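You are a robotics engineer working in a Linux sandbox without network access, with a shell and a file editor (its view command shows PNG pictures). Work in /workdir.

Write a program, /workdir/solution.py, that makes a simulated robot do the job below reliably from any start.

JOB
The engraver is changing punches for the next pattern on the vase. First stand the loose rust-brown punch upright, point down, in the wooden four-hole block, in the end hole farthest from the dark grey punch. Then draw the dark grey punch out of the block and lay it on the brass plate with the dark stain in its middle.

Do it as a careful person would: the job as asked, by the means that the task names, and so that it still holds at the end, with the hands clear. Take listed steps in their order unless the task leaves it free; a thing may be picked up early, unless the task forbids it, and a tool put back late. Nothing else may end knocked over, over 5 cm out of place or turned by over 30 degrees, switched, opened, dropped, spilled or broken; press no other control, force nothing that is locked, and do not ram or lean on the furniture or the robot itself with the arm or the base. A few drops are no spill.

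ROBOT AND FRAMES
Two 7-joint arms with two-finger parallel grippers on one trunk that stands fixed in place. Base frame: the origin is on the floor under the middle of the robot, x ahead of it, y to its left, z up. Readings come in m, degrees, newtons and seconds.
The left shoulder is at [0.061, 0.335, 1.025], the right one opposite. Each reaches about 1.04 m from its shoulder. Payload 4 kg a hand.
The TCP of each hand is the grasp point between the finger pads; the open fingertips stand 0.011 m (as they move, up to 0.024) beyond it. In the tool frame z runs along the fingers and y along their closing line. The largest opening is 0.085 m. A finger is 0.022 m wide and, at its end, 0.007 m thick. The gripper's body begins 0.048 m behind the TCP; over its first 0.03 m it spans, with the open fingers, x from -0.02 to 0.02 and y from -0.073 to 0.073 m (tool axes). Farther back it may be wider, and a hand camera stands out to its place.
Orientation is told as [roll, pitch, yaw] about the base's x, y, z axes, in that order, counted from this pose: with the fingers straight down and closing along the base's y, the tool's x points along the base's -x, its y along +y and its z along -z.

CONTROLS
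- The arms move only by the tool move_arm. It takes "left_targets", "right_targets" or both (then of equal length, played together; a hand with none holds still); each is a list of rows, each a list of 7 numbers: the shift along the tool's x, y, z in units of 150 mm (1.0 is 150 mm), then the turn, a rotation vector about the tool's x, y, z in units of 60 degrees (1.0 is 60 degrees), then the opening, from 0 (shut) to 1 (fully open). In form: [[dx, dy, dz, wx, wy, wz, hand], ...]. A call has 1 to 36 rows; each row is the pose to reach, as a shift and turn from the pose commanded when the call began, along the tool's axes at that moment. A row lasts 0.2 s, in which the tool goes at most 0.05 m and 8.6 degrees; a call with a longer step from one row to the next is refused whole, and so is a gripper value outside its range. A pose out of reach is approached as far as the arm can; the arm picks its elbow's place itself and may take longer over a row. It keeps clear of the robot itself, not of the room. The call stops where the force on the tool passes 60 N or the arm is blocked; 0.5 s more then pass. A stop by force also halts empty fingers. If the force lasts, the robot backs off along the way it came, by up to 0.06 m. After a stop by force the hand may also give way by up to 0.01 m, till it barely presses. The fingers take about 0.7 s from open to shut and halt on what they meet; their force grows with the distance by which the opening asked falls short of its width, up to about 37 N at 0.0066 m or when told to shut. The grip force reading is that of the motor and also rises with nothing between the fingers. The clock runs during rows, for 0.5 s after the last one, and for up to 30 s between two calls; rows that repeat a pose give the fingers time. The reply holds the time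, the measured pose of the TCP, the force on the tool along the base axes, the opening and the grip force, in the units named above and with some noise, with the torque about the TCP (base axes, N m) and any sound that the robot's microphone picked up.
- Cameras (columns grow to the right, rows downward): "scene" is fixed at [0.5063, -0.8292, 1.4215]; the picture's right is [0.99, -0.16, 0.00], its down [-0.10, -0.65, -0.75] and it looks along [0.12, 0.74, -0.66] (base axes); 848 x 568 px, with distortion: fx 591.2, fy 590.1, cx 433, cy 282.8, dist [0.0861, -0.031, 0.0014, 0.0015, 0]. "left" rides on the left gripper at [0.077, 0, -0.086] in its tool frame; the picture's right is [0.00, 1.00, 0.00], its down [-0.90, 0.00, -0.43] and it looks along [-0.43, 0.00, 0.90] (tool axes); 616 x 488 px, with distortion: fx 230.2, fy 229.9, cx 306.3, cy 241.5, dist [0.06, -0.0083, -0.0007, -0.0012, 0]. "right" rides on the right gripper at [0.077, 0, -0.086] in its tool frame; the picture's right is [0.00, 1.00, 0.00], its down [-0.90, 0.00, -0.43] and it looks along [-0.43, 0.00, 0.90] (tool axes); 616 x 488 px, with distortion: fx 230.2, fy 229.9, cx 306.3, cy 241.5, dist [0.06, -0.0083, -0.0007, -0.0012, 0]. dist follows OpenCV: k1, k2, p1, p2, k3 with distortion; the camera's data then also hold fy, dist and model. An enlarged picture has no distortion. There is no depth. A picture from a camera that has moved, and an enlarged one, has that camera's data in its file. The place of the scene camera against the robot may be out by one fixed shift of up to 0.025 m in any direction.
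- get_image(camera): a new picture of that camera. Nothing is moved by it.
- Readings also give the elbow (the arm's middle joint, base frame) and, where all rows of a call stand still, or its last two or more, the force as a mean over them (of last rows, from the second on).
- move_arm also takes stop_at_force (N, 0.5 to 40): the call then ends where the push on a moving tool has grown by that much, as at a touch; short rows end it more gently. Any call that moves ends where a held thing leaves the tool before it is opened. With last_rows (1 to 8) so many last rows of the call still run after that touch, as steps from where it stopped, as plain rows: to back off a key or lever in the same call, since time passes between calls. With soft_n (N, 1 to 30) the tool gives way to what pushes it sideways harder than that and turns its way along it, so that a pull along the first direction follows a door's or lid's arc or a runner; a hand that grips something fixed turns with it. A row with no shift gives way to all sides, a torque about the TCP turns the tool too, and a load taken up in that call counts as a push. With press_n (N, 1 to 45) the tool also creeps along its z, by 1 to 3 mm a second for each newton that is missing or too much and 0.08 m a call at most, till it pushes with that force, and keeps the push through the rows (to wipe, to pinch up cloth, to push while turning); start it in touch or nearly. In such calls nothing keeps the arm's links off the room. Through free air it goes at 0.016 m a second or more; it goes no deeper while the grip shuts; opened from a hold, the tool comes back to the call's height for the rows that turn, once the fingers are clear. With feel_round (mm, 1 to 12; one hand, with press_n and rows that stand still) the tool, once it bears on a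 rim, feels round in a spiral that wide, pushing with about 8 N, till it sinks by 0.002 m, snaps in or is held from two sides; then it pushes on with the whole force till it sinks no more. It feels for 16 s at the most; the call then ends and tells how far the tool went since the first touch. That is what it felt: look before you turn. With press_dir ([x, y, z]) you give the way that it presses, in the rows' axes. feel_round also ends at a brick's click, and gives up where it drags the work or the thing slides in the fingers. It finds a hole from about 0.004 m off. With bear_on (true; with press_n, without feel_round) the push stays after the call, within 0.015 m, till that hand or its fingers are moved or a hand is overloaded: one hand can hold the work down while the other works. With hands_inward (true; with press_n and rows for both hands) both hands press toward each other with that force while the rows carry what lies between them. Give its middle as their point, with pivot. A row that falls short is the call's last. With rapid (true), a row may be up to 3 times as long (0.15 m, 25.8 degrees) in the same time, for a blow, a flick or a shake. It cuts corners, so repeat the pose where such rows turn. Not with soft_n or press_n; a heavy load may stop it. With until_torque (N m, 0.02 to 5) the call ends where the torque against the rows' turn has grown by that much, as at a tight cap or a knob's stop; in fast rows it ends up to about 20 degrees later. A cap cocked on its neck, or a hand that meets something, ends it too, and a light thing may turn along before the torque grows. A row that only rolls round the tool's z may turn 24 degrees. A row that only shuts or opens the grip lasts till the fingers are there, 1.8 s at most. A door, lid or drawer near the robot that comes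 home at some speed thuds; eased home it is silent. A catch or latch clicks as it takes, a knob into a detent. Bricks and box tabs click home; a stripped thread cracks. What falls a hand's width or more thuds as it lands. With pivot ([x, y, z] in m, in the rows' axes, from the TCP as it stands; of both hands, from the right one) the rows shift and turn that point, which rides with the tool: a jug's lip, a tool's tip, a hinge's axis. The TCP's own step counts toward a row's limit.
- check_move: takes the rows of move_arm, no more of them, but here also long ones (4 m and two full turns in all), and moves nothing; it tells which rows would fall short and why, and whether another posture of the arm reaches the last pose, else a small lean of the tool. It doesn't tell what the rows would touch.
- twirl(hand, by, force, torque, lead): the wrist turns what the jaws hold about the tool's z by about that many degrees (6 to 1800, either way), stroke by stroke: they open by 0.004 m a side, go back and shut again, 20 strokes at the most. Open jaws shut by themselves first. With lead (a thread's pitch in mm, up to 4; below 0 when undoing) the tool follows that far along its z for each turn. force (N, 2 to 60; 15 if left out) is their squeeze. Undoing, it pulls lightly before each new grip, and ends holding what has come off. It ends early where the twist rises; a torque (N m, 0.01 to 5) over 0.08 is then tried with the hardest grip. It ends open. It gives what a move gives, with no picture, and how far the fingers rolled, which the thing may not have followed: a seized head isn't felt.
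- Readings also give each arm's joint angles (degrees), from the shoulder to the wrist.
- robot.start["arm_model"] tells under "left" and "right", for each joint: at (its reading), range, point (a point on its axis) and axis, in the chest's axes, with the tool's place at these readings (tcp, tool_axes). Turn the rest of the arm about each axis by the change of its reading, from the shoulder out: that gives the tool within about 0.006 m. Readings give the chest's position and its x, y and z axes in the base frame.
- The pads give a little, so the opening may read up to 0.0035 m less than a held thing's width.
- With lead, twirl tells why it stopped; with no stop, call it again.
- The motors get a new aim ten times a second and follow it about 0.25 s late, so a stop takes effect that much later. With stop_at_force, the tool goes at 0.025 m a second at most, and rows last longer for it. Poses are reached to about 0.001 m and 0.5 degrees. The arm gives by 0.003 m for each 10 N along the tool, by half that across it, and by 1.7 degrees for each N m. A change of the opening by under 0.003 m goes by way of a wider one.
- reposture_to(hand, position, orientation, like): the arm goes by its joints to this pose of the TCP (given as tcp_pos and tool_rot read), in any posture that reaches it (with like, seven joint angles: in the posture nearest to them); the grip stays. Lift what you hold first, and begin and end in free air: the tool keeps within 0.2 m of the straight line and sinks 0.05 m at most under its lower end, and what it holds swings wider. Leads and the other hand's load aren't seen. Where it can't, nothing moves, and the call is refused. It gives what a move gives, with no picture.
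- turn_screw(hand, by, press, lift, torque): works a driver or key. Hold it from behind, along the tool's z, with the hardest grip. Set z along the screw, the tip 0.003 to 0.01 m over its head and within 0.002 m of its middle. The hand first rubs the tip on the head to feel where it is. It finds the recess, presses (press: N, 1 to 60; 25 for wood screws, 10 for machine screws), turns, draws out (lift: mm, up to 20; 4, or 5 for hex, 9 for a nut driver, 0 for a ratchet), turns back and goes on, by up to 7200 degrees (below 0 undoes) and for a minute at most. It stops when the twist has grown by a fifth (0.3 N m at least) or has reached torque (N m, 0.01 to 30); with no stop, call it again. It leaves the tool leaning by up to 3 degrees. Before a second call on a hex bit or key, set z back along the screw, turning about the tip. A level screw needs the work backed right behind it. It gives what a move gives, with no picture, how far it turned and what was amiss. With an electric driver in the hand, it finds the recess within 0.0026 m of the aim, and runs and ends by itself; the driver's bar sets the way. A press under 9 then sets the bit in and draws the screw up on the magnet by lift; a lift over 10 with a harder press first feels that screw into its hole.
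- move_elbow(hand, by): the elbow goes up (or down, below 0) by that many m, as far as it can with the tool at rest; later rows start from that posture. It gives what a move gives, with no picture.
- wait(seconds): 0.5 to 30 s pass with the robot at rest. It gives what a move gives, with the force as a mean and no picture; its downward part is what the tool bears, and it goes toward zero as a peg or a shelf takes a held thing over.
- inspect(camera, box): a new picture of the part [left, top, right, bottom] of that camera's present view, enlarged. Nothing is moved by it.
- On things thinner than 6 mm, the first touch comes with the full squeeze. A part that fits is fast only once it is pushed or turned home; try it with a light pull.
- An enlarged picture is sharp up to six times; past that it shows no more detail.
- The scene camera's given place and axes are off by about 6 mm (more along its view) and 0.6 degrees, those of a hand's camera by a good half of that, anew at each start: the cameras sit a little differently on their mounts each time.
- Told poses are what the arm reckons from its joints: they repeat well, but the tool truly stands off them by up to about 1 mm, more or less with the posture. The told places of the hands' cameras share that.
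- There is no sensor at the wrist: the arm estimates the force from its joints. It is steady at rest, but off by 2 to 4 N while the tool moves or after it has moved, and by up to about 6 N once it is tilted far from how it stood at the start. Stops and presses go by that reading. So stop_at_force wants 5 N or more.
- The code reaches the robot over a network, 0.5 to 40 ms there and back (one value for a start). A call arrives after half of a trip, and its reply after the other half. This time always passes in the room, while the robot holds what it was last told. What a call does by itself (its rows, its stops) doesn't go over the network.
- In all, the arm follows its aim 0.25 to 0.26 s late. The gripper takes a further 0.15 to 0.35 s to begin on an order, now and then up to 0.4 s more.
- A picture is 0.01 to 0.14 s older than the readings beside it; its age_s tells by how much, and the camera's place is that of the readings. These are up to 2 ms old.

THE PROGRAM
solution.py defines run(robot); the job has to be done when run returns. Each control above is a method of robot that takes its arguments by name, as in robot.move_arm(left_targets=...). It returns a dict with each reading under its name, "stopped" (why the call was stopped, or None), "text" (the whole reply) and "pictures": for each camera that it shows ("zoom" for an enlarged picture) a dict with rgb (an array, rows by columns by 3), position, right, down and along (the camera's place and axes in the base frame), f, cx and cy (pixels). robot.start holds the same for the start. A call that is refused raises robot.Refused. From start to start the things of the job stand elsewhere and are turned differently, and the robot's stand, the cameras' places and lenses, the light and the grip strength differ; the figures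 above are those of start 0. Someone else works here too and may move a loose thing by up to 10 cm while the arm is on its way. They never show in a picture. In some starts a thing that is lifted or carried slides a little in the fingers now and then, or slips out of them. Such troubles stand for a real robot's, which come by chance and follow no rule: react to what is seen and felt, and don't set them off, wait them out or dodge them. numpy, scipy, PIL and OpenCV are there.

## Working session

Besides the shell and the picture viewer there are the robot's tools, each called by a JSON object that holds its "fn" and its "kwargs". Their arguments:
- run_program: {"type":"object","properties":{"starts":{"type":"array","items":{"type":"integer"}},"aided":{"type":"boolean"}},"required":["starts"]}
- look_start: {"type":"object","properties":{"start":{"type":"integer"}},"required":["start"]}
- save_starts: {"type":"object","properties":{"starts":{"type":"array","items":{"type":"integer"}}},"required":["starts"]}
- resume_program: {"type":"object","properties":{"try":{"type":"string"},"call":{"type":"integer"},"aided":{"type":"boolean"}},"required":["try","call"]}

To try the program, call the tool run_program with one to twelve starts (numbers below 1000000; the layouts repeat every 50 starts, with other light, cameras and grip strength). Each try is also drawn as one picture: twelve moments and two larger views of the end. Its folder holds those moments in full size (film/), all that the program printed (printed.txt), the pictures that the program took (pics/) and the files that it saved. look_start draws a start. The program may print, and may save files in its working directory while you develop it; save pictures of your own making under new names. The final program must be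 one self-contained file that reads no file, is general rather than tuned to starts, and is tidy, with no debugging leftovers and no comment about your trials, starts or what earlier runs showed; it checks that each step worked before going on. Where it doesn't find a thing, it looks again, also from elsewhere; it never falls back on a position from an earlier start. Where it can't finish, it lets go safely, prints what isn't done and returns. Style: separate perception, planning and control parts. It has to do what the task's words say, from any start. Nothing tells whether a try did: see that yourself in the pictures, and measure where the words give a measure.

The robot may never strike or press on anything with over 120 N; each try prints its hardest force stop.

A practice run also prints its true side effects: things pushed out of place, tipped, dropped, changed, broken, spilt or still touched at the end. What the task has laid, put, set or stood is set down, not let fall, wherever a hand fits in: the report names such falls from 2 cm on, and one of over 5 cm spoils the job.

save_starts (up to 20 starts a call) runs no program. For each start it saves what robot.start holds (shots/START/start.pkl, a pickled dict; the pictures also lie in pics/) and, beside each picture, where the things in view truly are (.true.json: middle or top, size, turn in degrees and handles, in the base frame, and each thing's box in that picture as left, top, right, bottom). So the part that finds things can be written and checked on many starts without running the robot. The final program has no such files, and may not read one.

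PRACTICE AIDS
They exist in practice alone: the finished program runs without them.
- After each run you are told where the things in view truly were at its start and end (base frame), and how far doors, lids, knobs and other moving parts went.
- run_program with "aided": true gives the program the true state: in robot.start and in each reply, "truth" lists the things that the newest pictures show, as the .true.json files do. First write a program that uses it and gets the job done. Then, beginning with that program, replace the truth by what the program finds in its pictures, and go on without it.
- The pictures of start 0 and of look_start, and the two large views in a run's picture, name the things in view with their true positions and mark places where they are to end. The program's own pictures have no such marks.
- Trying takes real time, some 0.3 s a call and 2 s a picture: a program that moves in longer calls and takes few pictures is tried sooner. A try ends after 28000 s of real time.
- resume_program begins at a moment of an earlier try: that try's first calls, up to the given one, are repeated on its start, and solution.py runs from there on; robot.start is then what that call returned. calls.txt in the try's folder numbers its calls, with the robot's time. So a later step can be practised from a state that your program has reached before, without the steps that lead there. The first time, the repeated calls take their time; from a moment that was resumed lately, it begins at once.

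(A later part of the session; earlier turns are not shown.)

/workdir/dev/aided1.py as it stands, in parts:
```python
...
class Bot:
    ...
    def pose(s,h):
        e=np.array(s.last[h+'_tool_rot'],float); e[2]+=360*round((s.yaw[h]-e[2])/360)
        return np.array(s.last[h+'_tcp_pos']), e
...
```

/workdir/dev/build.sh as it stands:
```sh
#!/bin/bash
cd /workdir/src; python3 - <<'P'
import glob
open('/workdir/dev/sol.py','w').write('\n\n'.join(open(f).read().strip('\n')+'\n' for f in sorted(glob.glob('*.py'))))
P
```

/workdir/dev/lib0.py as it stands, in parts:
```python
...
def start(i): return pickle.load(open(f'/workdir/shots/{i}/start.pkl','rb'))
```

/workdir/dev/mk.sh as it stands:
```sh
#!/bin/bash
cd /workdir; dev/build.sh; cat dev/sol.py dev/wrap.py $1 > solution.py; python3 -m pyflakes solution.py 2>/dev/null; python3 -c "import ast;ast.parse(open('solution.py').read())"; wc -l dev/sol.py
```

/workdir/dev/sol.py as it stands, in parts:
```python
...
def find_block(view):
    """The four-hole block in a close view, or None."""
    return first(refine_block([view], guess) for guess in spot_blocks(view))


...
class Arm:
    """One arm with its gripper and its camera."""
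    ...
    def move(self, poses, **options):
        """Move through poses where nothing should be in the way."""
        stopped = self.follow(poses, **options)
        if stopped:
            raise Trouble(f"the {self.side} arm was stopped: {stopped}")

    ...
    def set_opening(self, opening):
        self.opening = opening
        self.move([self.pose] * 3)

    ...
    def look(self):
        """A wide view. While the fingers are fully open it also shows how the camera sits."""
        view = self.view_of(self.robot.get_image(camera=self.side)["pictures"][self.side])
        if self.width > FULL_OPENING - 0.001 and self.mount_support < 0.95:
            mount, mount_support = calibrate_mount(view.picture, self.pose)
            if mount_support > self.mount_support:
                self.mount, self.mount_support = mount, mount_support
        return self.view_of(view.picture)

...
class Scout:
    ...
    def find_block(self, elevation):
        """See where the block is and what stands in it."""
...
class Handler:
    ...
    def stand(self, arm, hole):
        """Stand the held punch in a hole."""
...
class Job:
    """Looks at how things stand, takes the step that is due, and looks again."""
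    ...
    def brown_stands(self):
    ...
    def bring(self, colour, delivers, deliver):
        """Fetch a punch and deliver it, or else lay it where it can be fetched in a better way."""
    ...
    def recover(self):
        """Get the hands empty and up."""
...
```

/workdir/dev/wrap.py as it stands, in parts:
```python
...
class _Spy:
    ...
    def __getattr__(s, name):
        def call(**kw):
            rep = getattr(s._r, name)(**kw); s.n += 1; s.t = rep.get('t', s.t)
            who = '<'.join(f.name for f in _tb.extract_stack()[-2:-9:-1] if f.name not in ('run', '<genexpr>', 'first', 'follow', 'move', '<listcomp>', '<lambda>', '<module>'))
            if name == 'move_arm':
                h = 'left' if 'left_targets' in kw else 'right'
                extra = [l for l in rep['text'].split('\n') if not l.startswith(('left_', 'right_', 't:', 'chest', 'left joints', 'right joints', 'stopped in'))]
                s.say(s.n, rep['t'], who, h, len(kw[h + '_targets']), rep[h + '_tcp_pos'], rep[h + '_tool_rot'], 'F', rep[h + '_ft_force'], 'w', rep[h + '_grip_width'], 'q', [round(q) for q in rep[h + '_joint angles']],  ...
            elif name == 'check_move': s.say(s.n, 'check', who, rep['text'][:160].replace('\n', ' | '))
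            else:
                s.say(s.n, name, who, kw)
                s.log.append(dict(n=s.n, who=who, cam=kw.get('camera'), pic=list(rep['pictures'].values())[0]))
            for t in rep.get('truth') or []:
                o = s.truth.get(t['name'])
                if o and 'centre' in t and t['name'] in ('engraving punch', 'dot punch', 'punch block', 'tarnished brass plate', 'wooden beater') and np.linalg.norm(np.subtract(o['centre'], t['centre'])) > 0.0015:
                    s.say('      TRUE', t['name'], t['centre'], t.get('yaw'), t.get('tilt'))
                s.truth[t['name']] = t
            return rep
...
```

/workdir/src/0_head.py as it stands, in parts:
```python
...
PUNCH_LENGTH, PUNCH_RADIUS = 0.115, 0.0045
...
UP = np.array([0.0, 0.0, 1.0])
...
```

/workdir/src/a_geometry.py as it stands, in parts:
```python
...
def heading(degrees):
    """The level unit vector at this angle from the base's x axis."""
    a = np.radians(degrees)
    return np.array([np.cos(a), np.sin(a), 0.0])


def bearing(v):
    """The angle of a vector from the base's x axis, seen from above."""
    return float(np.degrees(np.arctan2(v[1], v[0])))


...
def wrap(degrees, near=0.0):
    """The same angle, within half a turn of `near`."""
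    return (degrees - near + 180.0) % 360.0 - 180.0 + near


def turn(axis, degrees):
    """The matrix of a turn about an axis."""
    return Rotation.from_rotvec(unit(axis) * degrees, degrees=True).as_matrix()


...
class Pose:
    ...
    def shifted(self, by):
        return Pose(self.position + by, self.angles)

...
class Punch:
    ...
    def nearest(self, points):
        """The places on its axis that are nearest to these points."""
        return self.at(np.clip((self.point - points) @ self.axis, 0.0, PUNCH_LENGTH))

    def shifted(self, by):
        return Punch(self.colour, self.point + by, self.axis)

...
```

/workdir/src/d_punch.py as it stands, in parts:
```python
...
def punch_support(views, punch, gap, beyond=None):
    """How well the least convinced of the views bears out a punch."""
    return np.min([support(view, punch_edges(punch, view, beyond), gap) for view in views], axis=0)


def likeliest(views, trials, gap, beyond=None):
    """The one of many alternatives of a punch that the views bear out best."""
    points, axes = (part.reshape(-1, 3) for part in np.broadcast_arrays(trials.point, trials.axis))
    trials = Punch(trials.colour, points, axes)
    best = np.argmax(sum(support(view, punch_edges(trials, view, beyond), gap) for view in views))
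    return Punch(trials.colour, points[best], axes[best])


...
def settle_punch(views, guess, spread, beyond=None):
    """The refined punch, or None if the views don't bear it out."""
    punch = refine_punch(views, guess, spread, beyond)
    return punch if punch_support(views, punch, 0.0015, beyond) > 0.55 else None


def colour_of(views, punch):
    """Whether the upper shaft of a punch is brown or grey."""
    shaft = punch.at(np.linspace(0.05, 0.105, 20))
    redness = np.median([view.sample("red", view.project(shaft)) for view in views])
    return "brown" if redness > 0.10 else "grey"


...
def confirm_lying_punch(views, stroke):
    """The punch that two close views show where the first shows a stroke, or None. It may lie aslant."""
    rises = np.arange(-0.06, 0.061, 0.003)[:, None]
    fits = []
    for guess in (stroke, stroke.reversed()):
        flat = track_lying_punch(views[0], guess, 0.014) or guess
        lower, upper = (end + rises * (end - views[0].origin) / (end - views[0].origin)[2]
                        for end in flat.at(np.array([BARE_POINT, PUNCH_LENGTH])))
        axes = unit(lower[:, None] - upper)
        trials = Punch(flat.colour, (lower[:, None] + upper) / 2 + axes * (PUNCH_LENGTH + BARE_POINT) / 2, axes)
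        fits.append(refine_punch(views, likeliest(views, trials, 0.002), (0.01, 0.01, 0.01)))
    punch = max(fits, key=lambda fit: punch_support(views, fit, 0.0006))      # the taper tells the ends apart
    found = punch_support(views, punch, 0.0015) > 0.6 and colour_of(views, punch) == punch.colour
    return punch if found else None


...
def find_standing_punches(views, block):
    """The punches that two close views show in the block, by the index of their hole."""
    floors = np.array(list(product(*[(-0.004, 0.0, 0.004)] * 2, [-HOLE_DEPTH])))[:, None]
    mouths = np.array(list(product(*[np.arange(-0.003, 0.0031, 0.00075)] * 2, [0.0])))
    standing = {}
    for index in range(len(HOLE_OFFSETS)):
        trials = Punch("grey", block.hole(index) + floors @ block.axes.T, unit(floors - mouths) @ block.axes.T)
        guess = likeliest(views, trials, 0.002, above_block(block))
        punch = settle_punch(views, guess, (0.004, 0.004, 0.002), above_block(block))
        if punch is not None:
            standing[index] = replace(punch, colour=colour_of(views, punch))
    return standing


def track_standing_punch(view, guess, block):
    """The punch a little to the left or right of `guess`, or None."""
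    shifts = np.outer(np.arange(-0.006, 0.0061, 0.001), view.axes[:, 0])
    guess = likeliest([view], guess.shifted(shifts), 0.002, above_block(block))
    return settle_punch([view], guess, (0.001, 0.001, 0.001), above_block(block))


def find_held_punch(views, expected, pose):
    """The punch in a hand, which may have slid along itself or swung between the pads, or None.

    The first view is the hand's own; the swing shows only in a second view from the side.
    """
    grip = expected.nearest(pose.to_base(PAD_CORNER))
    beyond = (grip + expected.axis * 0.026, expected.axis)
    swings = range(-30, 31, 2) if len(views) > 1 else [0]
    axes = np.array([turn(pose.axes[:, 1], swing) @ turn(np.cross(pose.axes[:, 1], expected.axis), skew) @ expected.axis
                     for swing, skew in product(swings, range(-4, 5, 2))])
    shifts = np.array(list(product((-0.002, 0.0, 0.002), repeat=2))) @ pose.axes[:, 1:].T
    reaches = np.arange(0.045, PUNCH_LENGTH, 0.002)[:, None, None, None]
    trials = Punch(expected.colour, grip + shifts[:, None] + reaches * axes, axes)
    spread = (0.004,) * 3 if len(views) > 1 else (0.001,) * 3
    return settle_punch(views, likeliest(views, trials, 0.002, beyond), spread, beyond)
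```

```bash
cd /workdir && python3 - <<'P'
s=open('src/d_punch.py').read()
a=s.index('    swings = range(-30')
s=s[:a]+'''    reaches = np.arange(0.045, PUNCH_LENGTH, 0.002)[:, None, None, None]
    closing = pose.axes[:, 1]
    inward = np.cross(closing, expected.axis)

    def best(guess, turned_about, angles, shifted_along, seen_in):
        axes = np.array([turn(turned_about, angle) @ guess.axis for angle in angles])
        places = guess.nearest(grip) + np.outer((-0.002, 0.0, 0.002), shifted_along)[:, None]
        return likeliest(seen_in, Punch(guess.colour, places + reaches * axes, axes), 0.002, beyond)

    guess = best(expected, inward, range(-8, 9, 2), closing, views[:1])
    if len(views) == 1:
        return settle_punch(views, guess, (0.001, 0.001, 0.001), beyond)
    return settle_punch(views, best(guess, closing, range(-30, 31, 2), inward, views), (0.004, 0.004, 0.004), beyond)
'''
s=s.replace('''    found = punch_support(views, punch, 0.0015) > 0.6 and colour_of(views, punch) == punch.colour
    return punch if found else None
''','''    if punch_support(views, punch, 0.0015) < 0.6 or colour_of(views, punch) != punch.colour:
        return None
    axis = heading(bearing(punch.axis)) if abs(punch.lean - 90.0) < 4.0 else punch.axis
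    return Punch(punch.colour, punch.middle + axis * PUNCH_LENGTH / 2, axis)
''')
open('src/d_punch.py','w').write(s)
P
dev/mk.sh
```

```text
1395 dev/sol.py
```

{"fn": "run_program", "kwargs": {"starts": [2], "aided": true}}

```text
start 2: the program ran to its end; ended at 232 s after 157 calls; force stops 0; side effects: none; picture: runs/006_start2/film.png
truly, at the start (base frame, m): engraving punch middle [0.671, 0.257, 0.724], turned -91.0 degrees; punch block hole top [0.7, -0.06, 0.732], turned -90.0 degrees; dot punch middle [0.704, 0.06, 0.789], turned -90.0 degrees; tarnished brass plate middle [0.678, -0.33, 0.73], turned 54.0 degrees; punch block middle [0.7, 0.0, 0.746], turned -90.0 degrees; wooden beater middle [0.72, 0.42, 0.736], turned 0.0 degrees; empty sachet middle [0.862, 0.203, 0.721], its own corners [[0.862, 0.241, 0.722], [0.855, 0.16, 0.721], [0.899, 0.211, 0.72], [0.899, 0.211, 0.72]], 100% lying open
truly, at the end (base frame, m): engraving punch middle [0.697, -0.057, 0.789], turned -172.0 degrees; punch block hole top [0.7, -0.06, 0.732], turned -90.0 degrees; dot punch middle [0.677, -0.332, 0.728], turned 165.0 degrees; tarnished brass plate middle [0.678, -0.33, 0.73], turned 54.0 degrees; wooden beater middle [0.72, 0.42, 0.736], turned 0.0 degrees
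calls 157 time 232.3
```

```bash
cd /workdir && sed -n '45,400p' runs/006_start2/trace.txt | grep -v "^[0-9]* \(inspect\|get_image\)" | cut -c1-215
```

```text
29 37.7 travel<hover<stand<bring left 27 [0.6751, -0.0649, 0.9201] [-0.6, -60.3, 12.2] F [0.0, -1.0, -0.3] w 0.0093 q [52, 52, 1, 79, 81, 51, 59]  
      TRUE engraving punch [0.697, -0.061, 0.9] -168.0 1
30 40.8 travel<over<stand<bring right 13 [0.6901, -0.2915, 0.9746] [-0.1, -19.8, -36.8] F [0.6, 1.0, -0.6] w 0.0853 q [-6, 42, -34, 69, 41, 68, 111]  
      TRUE engraving punch [0.697, -0.059, 0.9] -168.0 1
     calibrate_mount ['[0.001, 0.0001, -0.0012, -0.0048, -0.0022, -0.0042]', '0.9157308679370378']
32 45.9 travel<stand<bring right 20 [0.6411, -0.3225, 0.8851] [0.6, 54.9, -102.1] F [0.5, 1.6, -0.3] w 0.0853 q [-48, 66, -50, 76, -12, 57, 103]  
     refine_block block [0.6987, 0.0011, 0.7713] -90.0
     refine_block block [0.6993, 0.0007, 0.7709] -90.0
     find_held_punch brown mid [0.6965, -0.0587, 0.8993] pt [0.6981, -0.0588, 0.8419] ax [0.029, -0.002, -1.0] lean 1.7
36 49.2 ease<aim_at_hole<stand<bring left 11 [0.6787, -0.0654, 0.8642] [-0.6, -58.9, 12.3] F [-0.3, -0.5, 0.5] w 0.0093 q [52, 58, 2, 78, 83, 49, 54]  
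      TRUE engraving punch [0.7, -0.061, 0.844] -168.0 0
     refine_block block [0.6986, 0.0006, 0.7718] -90.0
     refine_block block [0.6993, 0.0005, 0.7711] -90.2
     find_held_punch brown mid [0.6992, -0.0601, 0.8435] pt [0.6992, -0.0605, 0.786] ax [0.0, -0.008, -1.0] lean 0.4
40 50.3 ease<aim_at_hole<stand<bring left 1 [0.6788, -0.0645, 0.8657] [0.3, -59.1, 11.6] F [0.2, -0.5, -1.4] w 0.0093 q [52, 58, 2, 78, 82, 49, 54]  
     refine_block block [0.6986, 0.0006, 0.7718] -90.0
     refine_block block [0.6993, 0.0005, 0.7713] -90.2
     find_held_punch brown mid [0.6998, -0.0592, 0.8449] pt [0.699, -0.0593, 0.7874] ax [-0.015, -0.002, -1.0] lean 0.9
44 57.9 touch_down<stand<bring left 36 [0.6793, -0.0642, 0.8096] [0.4, -59.3, 11.6] F [0.4, -0.4, -0.1] w 0.0093 q [53, 64, 4, 77, 86, 48, 48] stopped in row 33 (left hand): the force on the tool changed by as much 
      TRUE engraving punch [0.7, -0.06, 0.789] -168.0 1
45 59.6 set_opening<release<stand<bring left 3 [0.6791, -0.0642, 0.8093] [0.9, -58.9, 11.2] F [1.5, -2.0, 1.0] w 0.0363 q [53, 64, 4, 77, 85, 48, 49]  
      TRUE engraving punch [0.706, -0.056, 0.788] -179.0 13
46 61.3 slide<stand<bring left 6 [0.6287, -0.0752, 0.841] [0.8, -58.9, 11.2] F [0.5, -0.2, 0.0] w 0.0363 q [57, 58, 2, 83, 83, 52, 48]  
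47 64.9 travel<rest<use<nearest<find_block right 15 [0.4808, -0.4802, 0.9993] [-0.1, 0.0, -70.2] F [0.1, -0.5, 0.2] w 0.0853 q [-49, 28, -45, 88, 20, 73, 111]  
48 67.4 travel<over<find_block left 10 [0.6242, -0.0155, 1.0148] [-0.1, -35.2, 12.3] F [-1.4, -1.4, -0.3] w 0.0853 q [36, 37, -16, 72, 47, 61, 101]  
     refine_block block [0.699, 0.0002, 0.7715] -90.0
50 69.1 travel<over<stereo<find_block left 5 [0.6364, -0.0756, 1.0094] [0.1, -34.9, 12.2] F [-1.1, -0.2, 0.3] w 0.0853 q [41, 45, -16, 57, 46, 68, 103]  
52 71.1 travel<over<stereo<find_block left 7 [0.6105, 0.0424, 1.01] [0.0, -34.9, 12.3] F [0.6, -0.7, 0.4] w 0.0853 q [30, 31, -16, 83, 47, 55, 101]  
     refine_block block [0.6995, 0.001, 0.7711] -90.0
     find_standing_punches {0: 'grey mid [0.704, 0.0612, 0.789] pt [0.7005, 0.0613, 0.7316] ax [-0.06, 0.002, -0.998] lean 3.4', 3: 'brown mid [0.7065, -0.0553, 0.7876] pt [0.6945, -0.0593, 0.7315] ax [-0.208, -0.06
54 check can_follow<reaches<pick<bring every row is in reach
55 73.9 travel<close_in_on_standing<pick<bring left 9 [0.6421, -0.0688, 0.9097] [-2.2, -47.3, 13.9] F [0.7, -1.9, -0.3] w 0.0853 q [48, 49, -5, 77, 66, 50, 73]  
     refine_block block [0.6999, 0.0005, 0.7706] -90.1
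57 77.9 ease<close_in_on_standing<pick<bring left 17 [0.6706, -0.0632, 0.8322] [-1.5, -47.5, 13.0] F [-0.2, -1.3, 1.0] w 0.0363 q [47, 57, -2, 76, 71, 44, 67]  
     track_standing_punch brown mid [0.7067, -0.0554, 0.7871] pt [0.6948, -0.0592, 0.731] ax [-0.207, -0.066, -0.976] lean 12.5
59 79.9 ease<close_in_on_standing<pick<bring left 7 [0.6922, -0.0584, 0.8111] [-2.1, -47.6, 13.5] F [-2.7, -0.2, 0.4] w 0.0363 q [46, 60, -1, 73, 72, 42, 66]  
60 81.6 set_opening<pick<bring left 3 [0.692, -0.0583, 0.8114] [-2.4, -47.4, 14.0] F [-0.9, 0.2, 0.4] w 0.0096 q [46, 60, -1, 73, 71, 42, 66]  
61 83.7 slide<pick<bring left 8 [0.6922, -0.0584, 0.8724] [-2.5, -47.4, 14.1] F [-0.2, 0.2, -3.8] w 0.0093 q [44, 54, -4, 72, 67, 46, 74]  
      TRUE engraving punch [0.707, -0.056, 0.849] -171.0 14
     find_held_punch brown mid [0.7067, -0.0554, 0.8476] pt [0.6944, -0.06, 0.7916] ax [-0.214, -0.08, -0.974] lean 13.2
63 check can_follow<reaches<hover<stand every row is in reach
64 86.1 travel<hover<stand<bring left 9 [0.6805, -0.0635, 0.9179] [0.3, -60.5, 11.6] F [0.4, -1.5, -0.3] w 0.0093 q [53, 53, 4, 78, 79, 50, 60]  
      TRUE engraving punch [0.7, -0.06, 0.898] -171.0 0
65 89.3 travel<over<stand<bring right 13 [0.69, -0.2925, 0.9747] [0.0, -20.1, -36.9] F [1.3, 0.6, -0.8] w 0.0853 q [-9, 43, -40, 69, 46, 69, 108]  
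     calibrate_mount ['[0.001, 0.0, -0.0013, -0.0056, -0.0022, -0.0041]', '0.9183468161658808']
67 94.5 travel<stand<bring right 20 [0.6385, -0.3214, 0.8848] [-0.2, 55.1, -103.4] F [-0.5, 1.7, 1.1] w 0.0853 q [-51, 68, -57, 77, -4, 56, 97]  
     refine_block block [0.6991, 0.0014, 0.7706] -90.0
     refine_block block [0.6994, 0.0005, 0.7709] -90.0
     find_held_punch brown mid [0.6999, -0.0593, 0.8974] pt [0.6997, -0.0597, 0.8399] ax [-0.003, -0.008, -1.0] lean 0.5
71 97.7 ease<aim_at_hole<stand<bring left 11 [0.6806, -0.0643, 0.8643] [1.2, -60.7, 10.9] F [1.1, -1.1, 0.2] w 0.0093 q [54, 59, 5, 78, 82, 49, 53]  
      TRUE engraving punch [0.7, -0.06, 0.845] -171.0 0
     refine_block block [0.6989, 0.0004, 0.7714] -90.0
     refine_block block [0.6992, 0.0006, 0.7711] -90.3
     find_held_punch brown mid [0.7006, -0.0592, 0.8429] pt [0.6998, -0.0591, 0.7854] ax [-0.014, 0.002, -1.0] lean 0.8
75 105.0 touch_down<stand<bring left 36 [0.6802, -0.0642, 0.8091] [1.1, -61.0, 11.0] F [-0.6, -0.3, -0.4] w 0.0093 q [55, 64, 7, 77, 86, 47, 46] stopped in row 32 (left hand): the force on the tool changed by as muc
      TRUE engraving punch [0.699, -0.06, 0.789] -170.0 1
76 106.7 set_opening<release<stand<bring left 3 [0.6802, -0.0642, 0.8091] [1.2, -61.0, 10.9] F [-0.8, 0.0, -0.8] w 0.0363 q [55, 64, 7, 77, 86, 47, 46]  
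      TRUE engraving punch [0.706, -0.057, 0.788] -179.0 13
77 108.5 slide<stand<bring left 6 [0.6288, -0.0751, 0.8379] [1.1, -61.0, 10.9] F [1.1, 0.5, -0.9] w 0.0363 q [60, 60, 6, 83, 84, 51, 45]  
78 112.0 travel<rest<use<nearest<find_block right 15 [0.4804, -0.4804, 0.9991] [0.1, -0.1, -70.2] F [0.4, 0.0, 0.0] w 0.0853 q [-54, 30, -54, 88, 25, 74, 107]  
79 114.3 travel<over<find_block left 9 [0.5855, -0.0248, 0.9981] [0.0, -44.9, 12.3] F [-0.2, -1.0, -0.8] w 0.0853 q [48, 34, -7, 85, 58, 55, 82]  
     refine_block block [0.6996, 0.0003, 0.771] -89.9
81 115.9 travel<over<stereo<find_block left 5 [0.5966, -0.0846, 0.9912] [0.1, -44.9, 12.3] F [-0.7, -0.6, -1.1] w 0.0853 q [51, 42, -8, 73, 56, 60, 84]  
83 117.8 travel<over<stereo<find_block left 7 [0.5711, 0.0335, 0.9925] [-0.2, -45.0, 12.4] F [0.1, -2.0, 0.0] w 0.0853 q [45, 28, -6, 98, 62, 48, 77]  
     refine_block block [0.6993, 0.0009, 0.7713] -90.0
     find_standing_punches {0: 'grey mid [0.7038, 0.061, 0.789] pt [0.7003, 0.061, 0.7316] ax [-0.06, 0.001, -0.998] lean 3.5', 3: 'brown mid [0.7057, -0.0559, 0.7879] pt [0.6936, -0.0585, 0.7318] ax [-0.212, -0.045
85 check can_follow<reaches<pick<bring every row is in reach
86 120.6 travel<close_in_on_standing<pick<bring left 9 [0.6413, -0.0706, 0.9099] [0.0, -47.6, 12.2] F [-1.3, -2.3, 0.9] w 0.0853 q [49, 49, -4, 76, 64, 50, 75]  
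     refine_block block [0.6999, 0.0004, 0.7705] -90.0
88 124.6 ease<close_in_on_standing<pick<bring left 17 [0.6708, -0.0638, 0.8321] [0.0, -47.6, 11.9] F [-0.9, -0.7, -0.5] w 0.0363 q [48, 57, -1, 75, 69, 44, 69]  
     track_standing_punch brown mid [0.7063, -0.0562, 0.7872] pt [0.6942, -0.0587, 0.731] ax [-0.211, -0.043, -0.977] lean 12.4
90 126.4 ease<close_in_on_standing<pick<bring left 6 [0.6909, -0.0605, 0.8119] [0.0, -47.6, 11.9] F [-2.7, -1.0, 1.4] w 0.0363 q [47, 60, 0, 72, 69, 43, 69]  
91 128.1 set_opening<pick<bring left 3 [0.6905, -0.0607, 0.8119] [0.0, -47.5, 11.9] F [-2.6, -1.1, 1.3] w 0.0096 q [47, 60, 0, 72, 69, 43, 69]  
92 130.2 slide<pick<bring left 8 [0.6907, -0.0607, 0.8723] [-0.1, -47.5, 11.9] F [0.6, -1.8, -2.0] w 0.0096 q [46, 55, -3, 71, 66, 46, 77]  
      TRUE engraving punch [0.706, -0.058, 0.848] -173.0 13
     find_held_punch brown mid [0.7053, -0.0571, 0.8481] pt [0.6929, -0.0597, 0.7921] ax [-0.216, -0.046, -0.975] lean 12.8
94 check can_follow<reaches<hover<stand every row is in reach
95 132.5 travel<hover<stand<bring left 8 [0.6802, -0.0648, 0.9181] [0.1, -60.2, 11.7] F [-1.6, -1.0, -1.0] w 0.0096 q [54, 53, 5, 78, 78, 49, 60]  
      TRUE engraving punch [0.701, -0.061, 0.898] -173.0 0
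96 135.7 travel<over<stand<bring right 13 [0.6907, -0.2919, 0.9735] [0.0, -19.9, -36.6] F [0.2, -0.4, -0.7] w 0.0853 q [-12, 45, -47, 69, 52, 72, 106]  
     calibrate_mount ['[0.001, 0.0001, -0.0012, -0.0052, -0.0025, -0.0041]', '0.9176341767676852']
98 140.9 travel<stand<bring right 20 [0.6389, -0.3215, 0.8849] [0.1, 55.0, -103.2] F [0.6, 1.3, -0.4] w 0.0853 q [-52, 71, -63, 77, 3, 56, 92]  
     refine_block block [0.699, 0.001, 0.7708] -90.0
     refine_block block [0.6992, 0.0004, 0.7712] -90.0
     find_held_punch brown mid [0.7009, -0.0592, 0.8972] pt [0.7011, -0.0595, 0.8397] ax [0.004, -0.005, -1.0] lean 0.4
102 144.0 ease<aim_at_hole<stand<bring left 11 [0.6797, -0.0644, 0.8639] [0.2, -60.1, 11.7] F [1.2, -1.3, -1.5] w 0.0096 q [55, 58, 7, 78, 81, 47, 53]  
      TRUE engraving punch [0.7, -0.06, 0.844] -172.0 0
     refine_block block [0.6987, 0.0005, 0.7716] -90.0
     refine_block block [0.6991, 0.0002, 0.7713] -90.2
     find_held_punch brown mid [0.7001, -0.0601, 0.8429] pt [0.6995, -0.0605, 0.7854] ax [-0.01, -0.007, -1.0] lean 0.7
106 145.1 ease<aim_at_hole<stand<bring left 1 [0.6797, -0.0645, 0.8636] [1.1, -60.4, 10.9] F [0.6, -0.9, -0.7] w 0.0096 q [55, 58, 7, 78, 81, 47, 54]  
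     refine_block block [0.6987, 0.0003, 0.7717] -90.0
     refine_block block [0.6994, 0.0003, 0.7712] -90.2
     find_held_punch brown mid [0.7003, -0.0595, 0.8424] pt [0.6996, -0.0595, 0.7849] ax [-0.013, 0.001, -1.0] lean 0.8
110 152.4 touch_down<stand<bring left 36 [0.6802, -0.0643, 0.8091] [1.0, -60.6, 11.0] F [0.6, -0.9, 1.2] w 0.0093 q [56, 64, 8, 77, 84, 46, 47] stopped in row 32 (left hand): the force on the tool changed by as much
      TRUE engraving punch [0.701, -0.06, 0.789] -172.0 1
111 153.9 set_opening<release<stand<bring left 3 [0.6793, -0.0643, 0.8089] [1.0, -60.6, 11.0] F [0.4, -1.2, -0.9] w 0.0363 q [56, 64, 8, 78, 84, 46, 47]  
      TRUE engraving punch [0.697, -0.057, 0.789] -172.0 4
112 155.6 slide<stand<bring left 6 [0.6283, -0.0756, 0.8384] [0.9, -60.6, 11.0] F [-0.6, -1.1, -0.9] w 0.0363 q [60, 59, 7, 83, 82, 50, 46]  
113 158.9 travel<rest<use<nearest<find_block right 14 [0.4809, -0.4802, 0.9987] [-0.1, 0.2, -70.2] F [-0.3, 0.0, 0.4] w 0.0853 q [-57, 34, -62, 88, 30, 77, 102]  
114 161.4 travel<over<find_block left 10 [0.6046, -0.0202, 1.0073] [0.4, -40.1, 12.2] F [-1.2, -0.9, -0.3] w 0.0853 q [43, 35, -9, 79, 50, 57, 93]  
     refine_block block [0.6995, 0.0002, 0.7714] -90.0
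116 163.0 travel<over<stereo<find_block left 5 [0.6154, -0.0804, 1.0015] [-0.2, -39.8, 12.5] F [-1.6, -0.7, -1.0] w 0.0853 q [46, 42, -10, 66, 49, 62, 94]  
118 165.0 travel<over<stereo<find_block left 7 [0.5912, 0.0376, 1.0019] [-0.3, -40.0, 12.5] F [-0.5, -2.1, -1.0] w 0.0853 q [39, 29, -9, 91, 52, 50, 90]  
     refine_block block [0.6994, 0.0007, 0.7717] -90.0
     find_standing_punches {0: 'grey mid [0.7034, 0.0608, 0.7834] pt [0.7001, 0.061, 0.726] ax [-0.058, 0.003, -0.998] lean 3.3', 3: 'brown mid [0.6967, -0.056, 0.7898] pt [0.7, -0.0583, 0.7324] ax [0.057, -0.041, -
     refine_plate [0.6659, -0.3448, 0.7197]
     find_plate [0.6659, -0.3448, 0.7197]
121 169.9 travel<rest<use<nearest<wide_views left 19 [0.4812, 0.4803, 1.0008] [-0.1, -0.2, 69.9] F [0.1, -1.4, -0.6] w 0.0853 q [-20, 21, 0, 89, 0, 70, 130]  
122 172.8 travel<over<wide_views right 11 [0.6572, -0.3372, 0.9753] [-0.3, -20.2, -40.7] F [-0.3, 0.7, 0.2] w 0.0853 q [-21, 44, -54, 77, 55, 72, 100]  
     calibrate_mount ['[0.001, -0.0001, -0.0012, -0.0064, -0.0026, -0.0042]', '0.9496105968613516']
     refine_plate [0.6758, -0.3282, 0.7197]
     find_plate [0.6758, -0.3282, 0.7197]
124 check can_follow<reaches<pick<bring every row is in reach
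125 177.8 travel<close_in_on_standing<pick<bring right 19 [0.6285, 0.0774, 0.895] [-1.0, -57.0, -11.3] F [2.1, 1.6, -1.2] w 0.0853 q [36, 59, -37, 80, 99, 76, 57]  
     calibrate_mount ['[0.001, 0.0001, -0.0012, -0.0051, -0.0018, -0.0048]', '0.9971107230945067']
     refine_block block [0.6995, 0.0004, 0.7708] -90.0
127 182.3 ease<close_in_on_standing<pick<bring right 17 [0.662, 0.068, 0.8212] [-1.0, -56.9, -10.9] F [1.4, 2.1, -3.4] w 0.036 q [35, 67, -34, 78, 105, 71, 53]  
     track_standing_punch grey mid [0.7036, 0.0604, 0.7825] pt [0.7002, 0.0604, 0.7251] ax [-0.058, 0.001, -0.998] lean 3.4
129 184.1 ease<close_in_on_standing<pick<bring right 6 [0.6869, 0.0644, 0.8048] [-0.9, -56.4, -11.5] F [1.4, 1.4, -1.2] w 0.036 q [34, 69, -32, 74, 105, 69, 55]  
130 185.8 set_opening<pick<bring right 3 [0.6871, 0.0645, 0.8051] [-0.9, -56.4, -11.5] F [1.7, 1.5, -0.3] w 0.0096 q [34, 69, -32, 74, 105, 69, 55]  
131 187.9 slide<pick<bring right 8 [0.687, 0.0638, 0.8654] [-0.8, -56.4, -11.6] F [1.3, 1.4, -2.7] w 0.0096 q [33, 63, -35, 74, 101, 70, 60]  
      TRUE dot punch [0.704, 0.06, 0.849] -91.0 4
     find_held_punch grey mid [0.704, 0.0606, 0.8479] pt [0.7003, 0.0612, 0.7905] ax [-0.064, 0.011, -0.998] lean 3.7
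133 check can_follow<reaches<hover<lay_on_plate every row is in reach
134 194.8 travel<hover<lay_on_plate<bring right 31 [0.6738, -0.3447, 0.7807] [0.1, 30.0, -104.7] F [-0.4, -0.6, 0.6] w 0.0096 q [-41, 73, -60, 71, 32, 55, 70]  
      TRUE dot punch [0.678, -0.33, 0.763] 165.0 90
     find_held_punch grey mid [0.6771, -0.3279, 0.7611] pt [0.692, -0.2724, 0.761] ax [0.259, 0.966, -0.002] lean 89.9
      TRUE dot punch [0.677, -0.331, 0.762] 165.0 90
     refine_plate [0.6766, -0.3293, 0.7197]
137 195.6 slide<lay_on_plate<bring right 1 [0.6732, -0.3462, 0.7804] [0.1, 30.0, -104.7] F [0.0, 0.5, -0.3] w 0.0096 q [-41, 73, -60, 71, 32, 55, 70]  
138 199.9 touch_down<lay<lay_on_plate<bring right 25 [0.6733, -0.346, 0.7505] [0.1, 30.0, -104.7] F [1.3, 0.3, 1.2] w 0.0096 q [-41, 76, -60, 71, 35, 53, 70] stopped in row 19 (right hand): the force on the tool cha
      TRUE dot punch [0.677, -0.332, 0.732] 165.0 90
139 201.4 set_opening<release<lay<lay_on_plate<bring right 3 [0.6733, -0.346, 0.7505] [0.1, 30.0, -104.7] F [-0.1, 0.9, -0.4] w 0.0236 q [-41, 76, -60, 71, 35, 53, 70]  
      TRUE dot punch [0.677, -0.332, 0.728] 165.0 89
140 203.1 slide<lay<lay_on_plate<bring right 6 [0.6736, -0.3467, 0.8005] [0.1, 30.0, -104.7] F [1.0, -0.4, -0.3] w 0.0236 q [-41, 72, -62, 70, 32, 57, 69]  
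141 207.0 travel<rest<use<nearest<find_block right 17 [0.4793, -0.4802, 0.9989] [0.2, -0.1, -69.7] F [0.1, 0.3, -0.2] w 0.0236 q [-62, 41, -76, 88, 40, 82, 94]  
142 211.7 travel<over<find_block left 21 [0.6245, -0.0176, 1.015] [0.2, -35.1, 12.1] F [-1.1, -0.4, 0.1] w 0.0853 q [39, 37, -11, 71, 43, 60, 104]  
     refine_block block [0.6995, 0.0003, 0.7711] -89.9
144 213.3 travel<over<stereo<find_block left 5 [0.6364, -0.0751, 1.0082] [-0.3, -34.7, 12.5] F [-0.8, -1.2, -0.4] w 0.0853 q [43, 44, -11, 58, 42, 66, 105]  
146 215.3 travel<over<stereo<find_block left 7 [0.6115, 0.0427, 1.0095] [0.2, -35.2, 12.3] F [0.0, -1.4, -0.8] w 0.0853 q [34, 31, -11, 83, 44, 53, 102]  
     refine_block block [0.6993, 0.0007, 0.7718] -90.0
     find_standing_punches {3: 'brown mid [0.6966, -0.056, 0.7899] pt [0.6997, -0.0586, 0.7326] ax [0.053, -0.045, -0.998] lean 4.0'}
148 220.1 travel<rest<use<nearest<wide_views left 19 [0.4804, 0.4796, 0.9983] [-0.2, 0.1, 70.1] F [1.6, 0.1, -0.9] w 0.0853 q [-20, 21, -1, 89, 0, 70, 130]  
149 223.8 travel<over<wide_views right 11 [0.6692, -0.322, 0.974] [-0.4, -20.0, -39.6] F [0.6, -0.3, -0.4] w 0.0853 q [-22, 50, -65, 74, 64, 80, 98]  
     refine_plate [0.6756, -0.3281, 0.7198]
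     find_plate [0.6756, -0.3281, 0.7198]
151 225.0 travel<over<wide_views<find_punch<grey_lies right 3 [0.6671, -0.3224, 0.9754] [0.2, -19.8, -39.3] F [1.6, 0.2, -0.3] w 0.0853 q [-23, 49, -66, 74, 64, 79, 98]  
     spot_lying_punches ['grey mid [0.6736, -0.3341, 0.7243] pt [0.6885, -0.2786, 0.7243] ax [0.259, 0.966, 0.0] lean 90.0', 'grey mid [0.5896, -0.2781, 0.7243] pt [0.6226, -0.231, 0.7243] ax [0.574, 0.819, 0.0] lea
     spot_lying_punches []
153 226.8 travel<over<stereo<find_punch<grey_lies right 5 [0.6269, -0.3728, 0.9806] [0.1, -20.0, -39.8] F [0.9, 0.2, -0.8] w 0.0853 q [-33, 45, -68, 84, 62, 75, 99]  
155 228.8 travel<over<stereo<find_punch<grey_lies right 7 [0.7045, -0.2817, 0.979] [0.0, -20.1, -40.4] F [-0.3, 0.1, -0.2] w 0.0853 q [-13, 53, -62, 63, 65, 83, 99]  
     track_lying_punch grey mid [0.6785, -0.3296, 0.7242] pt [0.6929, -0.274, 0.7242] ax [0.251, 0.968, -0.001] lean 90.0
     track_lying_punch grey mid [0.6755, -0.3408, 0.7244] pt [0.6609, -0.3964, 0.7244] ax [-0.253, -0.967, 0.0] lean 90.0
     confirm_lying_punch grey mid [0.6774, -0.3312, 0.7257] pt [0.693, -0.2759, 0.7257] ax [0.27, 0.963, 0.0] lean 90.0
157 232.3 travel<rest right 13 [0.4815, -0.4821, 1.0004] [0.1, 0.0, -69.8] F [-0.7, -0.5, -1.3] w 0.0853 q [-61, 41, -75, 87, 40, 82, 94]  
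```

View /workdir/runs/006_start2/film.png

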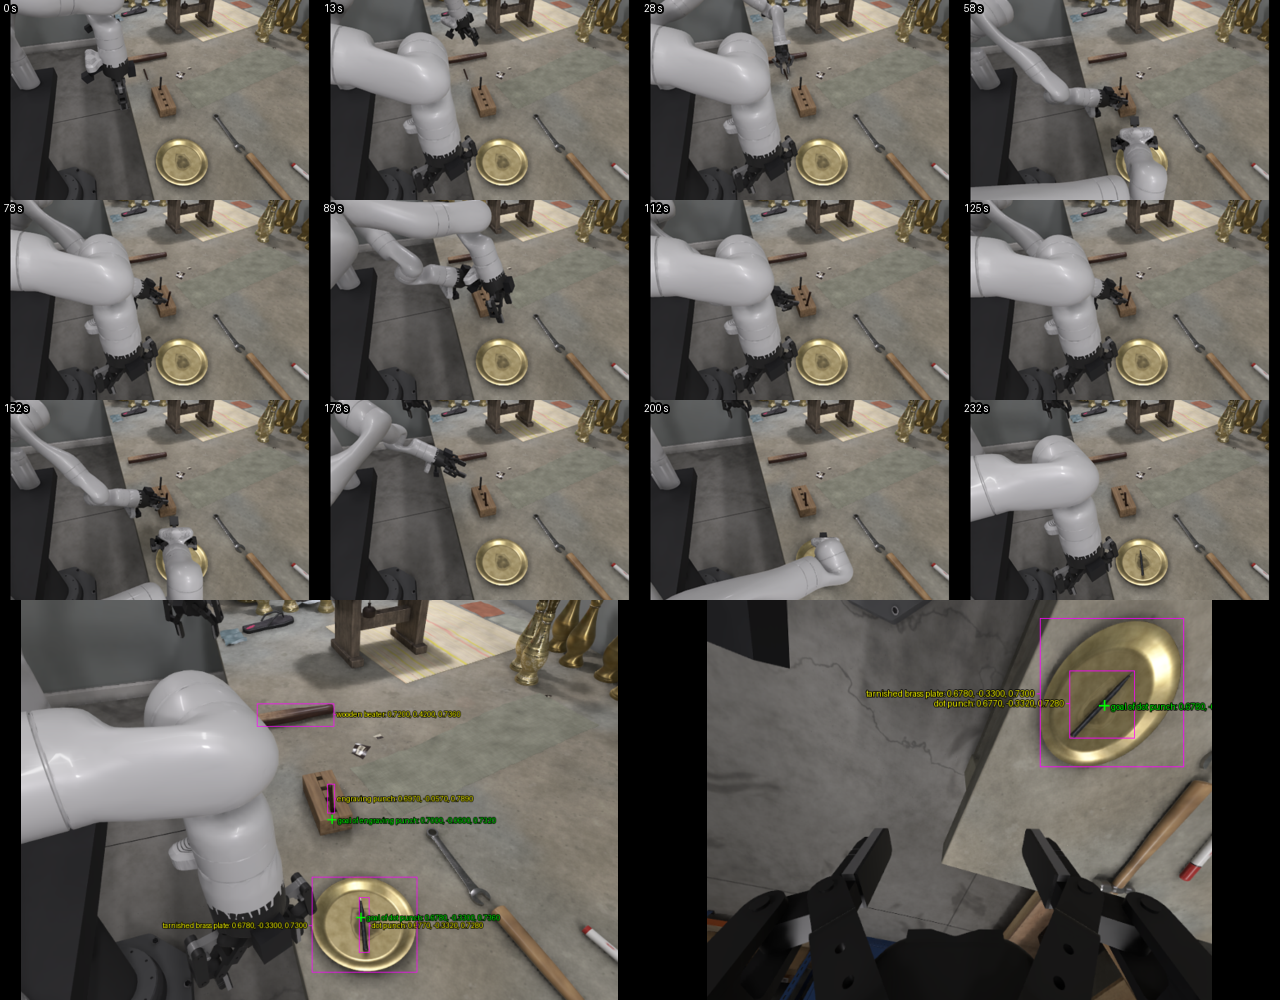

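```bash
cd /workdir && sed -i 's/mount_support < 0.95/mount_support < 0.85/' src/*.py && sed -i 's/punch = settle_punch(views, guess, (0.004, 0.004, 0.002), above_block(block))/punch = settle_punch(views, guess, (0.004, 0.004, 0.0002), above_block(block))/; s/return settle_punch(\[view\], guess, (0.001, 0.001, 0.001), above_block(block))/return settle_punch([view], guess, (0.001, 0.001, 0.0002), above_block(block))/' src/d_punch.py
python3 - <<'P'
s=open('/workdir/dev/wrap.py').read()
s=s.replace("""for q in rep[h + '_joint angles']],""","""for q in rep[h + '_joint angles']], 'e', np.round(rep[h + '_elbow'], 2).tolist(),""")
open('/workdir/dev/wrap.py','w').write(s)
P
cat > dev/sc_release.py <<'E'
def _scenario(robot):
    job = Job(robot); mode = [None]; res = []
    def release(self, opening):
        self.load = None; m = mode[0]
        if 'U' in m: self.move([self.pose.shifted(UP * 0.001)])
        if 'S' in m:
            for o in (0.0035, 0.0066, 0.0097, 0.013):
                self.opening = o; self.move([self.pose] * 2)
        if 'T' in m:
            self.opening = 0.013; self.move([self.pose] * 4)
        self.set_opening(opening)
    Arm.release = release
    order = ['S', 'A', 'US', 'T', 'U']
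    k0 = int(robot.start['left_tcp_pos'][0] * 1e4) % 5
    for k in range(5):
        mode[0] = order[(k + k0) % 5]
        try:
            job.scout.find_block(50.0); job.brown_stands()
            job.bring("brown", job.can_stand, lambda arm: job.handler.stand(arm, job.hole))
            t = robot.truth['engraving punch']; h = robot.truth['punch block hole']['top']
            res.append((mode[0], t.get('tilt'), np.round((np.array(t['centre']) - h)[:2] * 1000).tolist()))
        except Trouble as t:
            print('T', t); job.recover()
    print(res)
E
dev/mk.sh dev/sc_release.py
```

```text
1395 dev/sol.py
```

{"fn": "run_program", "kwargs": {"starts": [0,1,3,4,5,6], "aided": true}}

```text
start 0: the program ran to its end; ended at 299 s after 172 calls; force stops 0; side effects: none; picture: runs/007_start0/film.png
truly, at the start (base frame, m): engraving punch middle [0.671, 0.207, 0.724], turned -91.0 degrees; punch block hole top [0.7, -0.11, 0.732], turned -90.0 degrees; dot punch middle [0.704, 0.01, 0.789], turned -90.0 degrees; tarnished brass plate middle [0.643, -0.369, 0.73], turned -128.0 degrees; punch block middle [0.7, -0.05, 0.746], turned -90.0 degrees; wooden beater middle [0.72, 0.37, 0.736], turned 0.0 degrees; empty sachet middle [0.862, 0.153, 0.721], its own corners [[0.862, 0.191, 0.722], [0.855, 0.11, 0.721], [0.899, 0.161, 0.72], [0.899, 0.161, 0.72]], 100% lying open
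truly, at the end (base frame, m): engraving punch middle [0.703, -0.109, 0.789], turned -169.0 degrees; punch block hole top [0.7, -0.11, 0.732], turned -90.0 degrees; dot punch middle [0.704, 0.01, 0.789], turned -90.0 degrees; tarnished brass plate middle [0.643, -0.369, 0.73], turned -128.0 degrees; punch block middle [0.7, -0.05, 0.746], turned -90.0 degrees; spanner middle [0.92, -0.3, 0.725], turned -85.0 degrees; empty sachet middle [0.862, 0.153, 0.721], its own corners [[0.862, 0.191, 0.722], [0.855, 0.11, 0.721], [0.899, 0.161, 0.72], [0.899, 0.161, 0.72]], 100% lying open
[('U', 4, [4.0, 2.0]), ('S', 4, [4.0, 1.0]), ('A', 3, [3.0, 0.0]), ('US', 2, [3.0, 1.0]), ('T', 3, [3.0, 1.0])]
calls 172 time 298.6

start 1: the program ran to its end; ended at 252 s after 197 calls; force stops 0; side effects: none; picture: runs/007_start1/film.png
truly, at the start (base frame, m): engraving punch middle [0.671, 0.257, 0.724], turned -91.0 degrees; punch block hole top [0.7, -0.06, 0.732], turned -90.0 degrees; dot punch middle [0.704, 0.06, 0.789], turned -90.0 degrees; tarnished brass plate middle [0.724, -0.265, 0.73], turned 88.0 degrees; punch block middle [0.7, 0.0, 0.746], turned -90.0 degrees
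truly, at the end (base frame, m): engraving punch middle [0.706, -0.057, 0.788], turned 180.0 degrees; punch block hole top [0.7, -0.06, 0.732], turned -90.0 degrees; dot punch middle [0.704, 0.06, 0.789], turned -90.0 degrees; tarnished brass plate middle [0.724, -0.265, 0.73], turned 88.0 degrees; punch block middle [0.7, 0.0, 0.746], turned -90.0 degrees; spanner middle [0.92, -0.25, 0.725], turned -85.0 degrees; empty sachet middle [0.862, 0.203, 0.721], its own corners [[0.862, 0.241, 0.722], [0.855, 0.16, 0.721], [0.899, 0.211, 0.72], [0.899, 0.211, 0.72]], 100% lying open
[('U', 13, [6.0, 2.0]), ('S', 13, [6.0, 3.0]), ('A', 13, [6.0, 2.0]), ('US', 13, [6.0, 3.0]), ('T', 13, [6.0, 3.0])]
calls 197 time 252.3

start 3: the program ran to its end; ended at 287 s after 172 calls; force stops 0; side effects: none; picture: runs/007_start3/film.png
truly, at the start (base frame, m): engraving punch middle [0.721, 0.257, 0.724], turned -91.0 degrees; punch block hole top [0.75, -0.06, 0.732], turned -90.0 degrees; dot punch middle [0.754, 0.06, 0.789], turned -90.0 degrees; tarnished brass plate middle [0.69, -0.379, 0.73], turned -23.0 degrees; punch block middle [0.75, 0.0, 0.746], turned -90.0 degrees
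truly, at the end (base frame, m): engraving punch middle [0.754, -0.059, 0.789], turned -170.0 degrees; punch block hole top [0.75, -0.06, 0.732], turned -90.0 degrees; dot punch middle [0.754, 0.06, 0.789], turned -90.0 degrees; tarnished brass plate middle [0.69, -0.379, 0.73], turned -23.0 degrees; punch block middle [0.75, 0.0, 0.746], turned -90.0 degrees; spanner middle [0.97, -0.25, 0.725], turned -85.0 degrees; empty sachet middle [0.912, 0.203, 0.721], its own corners [[0.912, 0.241, 0.722], [0.905, 0.16, 0.721], [0.949, 0.211, 0.72], [0.949, 0.211, 0.72]], 100% lying open
[('S', 6, [4.0, 1.0]), ('A', 4, [4.0, 0.0]), ('US', 5, [-4.0, -1.0]), ('T', 6, [4.0, 1.0]), ('U', 4, [4.0, 1.0])]
calls 172 time 287.3

start 4: the program ran to its end; ended at 307 s after 176 calls; force stops 0; side effects: none; picture: runs/007_start4/film.png
truly, at the start (base frame, m): engraving punch middle [0.671, 0.207, 0.724], turned -91.0 degrees; punch block hole top [0.7, -0.11, 0.732], turned -90.0 degrees; dot punch middle [0.704, 0.01, 0.789], turned -90.0 degrees; tarnished brass plate middle [0.631, -0.407, 0.73], turned 167.0 degrees; punch block middle [0.7, -0.05, 0.746], turned -90.0 degrees
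truly, at the end (base frame, m): engraving punch middle [0.697, -0.112, 0.789], turned -170.0 degrees; punch block hole top [0.7, -0.11, 0.732], turned -90.0 degrees; dot punch middle [0.704, 0.01, 0.789], turned -90.0 degrees; tarnished brass plate middle [0.631, -0.407, 0.73], turned 167.0 degrees; punch block middle [0.7, -0.05, 0.746], turned -90.0 degrees; spanner middle [0.92, -0.3, 0.725], turned -85.0 degrees; empty sachet middle [0.862, 0.153, 0.721], its own corners [[0.862, 0.191, 0.722], [0.855, 0.11, 0.721], [0.899, 0.161, 0.72], [0.899, 0.161, 0.72]], 100% lying open
[('T', 4, [4.0, 1.0]), ('U', 7, [4.0, -4.0]), ('S', 13, [6.0, 3.0]), ('A', 5, [4.0, 1.0]), ('US', 3, [-3.0, -2.0])]
calls 176 time 307.4

start 5: the program ran to its end; ended at 300 s after 176 calls; force stops 0; side effects: none; picture: runs/007_start5/film.png
truly, at the start (base frame, m): engraving punch middle [0.671, 0.207, 0.724], turned -91.0 degrees; punch block hole top [0.7, -0.11, 0.732], turned -90.0 degrees; dot punch middle [0.704, 0.01, 0.789], turned -90.0 degrees; tarnished brass plate middle [0.622, -0.43, 0.73], turned -101.0 degrees; punch block middle [0.7, -0.05, 0.746], turned -90.0 degrees
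truly, at the end (base frame, m): engraving punch middle [0.706, -0.108, 0.788], turned -180.0 degrees; punch block hole top [0.7, -0.11, 0.732], turned -90.0 degrees; dot punch middle [0.704, 0.01, 0.789], turned -90.0 degrees; tarnished brass plate middle [0.622, -0.43, 0.73], turned -101.0 degrees; punch block middle [0.7, -0.05, 0.746], turned -90.0 degrees; spanner middle [0.92, -0.3, 0.725], turned -85.0 degrees; empty sachet middle [0.862, 0.153, 0.721], its own corners [[0.862, 0.191, 0.722], [0.855, 0.11, 0.721], [0.899, 0.161, 0.72], [0.899, 0.161, 0.72]], 100% lying open
[('US', 6, [4.0, 2.0]), ('T', 13, [6.0, 3.0]), ('U', 5, [4.0, 0.0]), ('S', 5, [-4.0, -1.0]), ('A', 13, [6.0, 2.0])]
calls 176 time 300.5

start 6: the program ran to its end; ended at 266 s after 183 calls; force stops 0; side effects: none; picture: runs/007_start6/film.png
truly, at the start (base frame, m): engraving punch middle [0.671, 0.257, 0.724], turned -91.0 degrees; punch block hole top [0.7, -0.06, 0.732], turned -90.0 degrees; dot punch middle [0.704, 0.06, 0.789], turned -90.0 degrees; tarnished brass plate middle [0.644, -0.329, 0.73], turned -128.0 degrees; punch block middle [0.7, 0.0, 0.746], turned -90.0 degrees
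truly, at the end (base frame, m): engraving punch middle [0.706, -0.057, 0.788], turned 180.0 degrees; punch block hole top [0.7, -0.06, 0.732], turned -90.0 degrees; dot punch middle [0.704, 0.06, 0.789], turned -90.0 degrees; tarnished brass plate middle [0.644, -0.329, 0.73], turned -128.0 degrees; punch block middle [0.7, 0.0, 0.746], turned -90.0 degrees; spanner middle [0.92, -0.25, 0.725], turned -85.0 degrees; empty sachet middle [0.862, 0.203, 0.721], its own corners [[0.862, 0.241, 0.722], [0.855, 0.16, 0.721], [0.899, 0.211, 0.72], [0.899, 0.211, 0.72]], 100% lying open
[('US', 6, [4.0, 2.0]), ('T', 5, [4.0, 1.0]), ('U', 6, [4.0, 1.0]), ('S', 5, [-4.0, 0.0]), ('A', 13, [6.0, 3.0])]
calls 183 time 265.6
```

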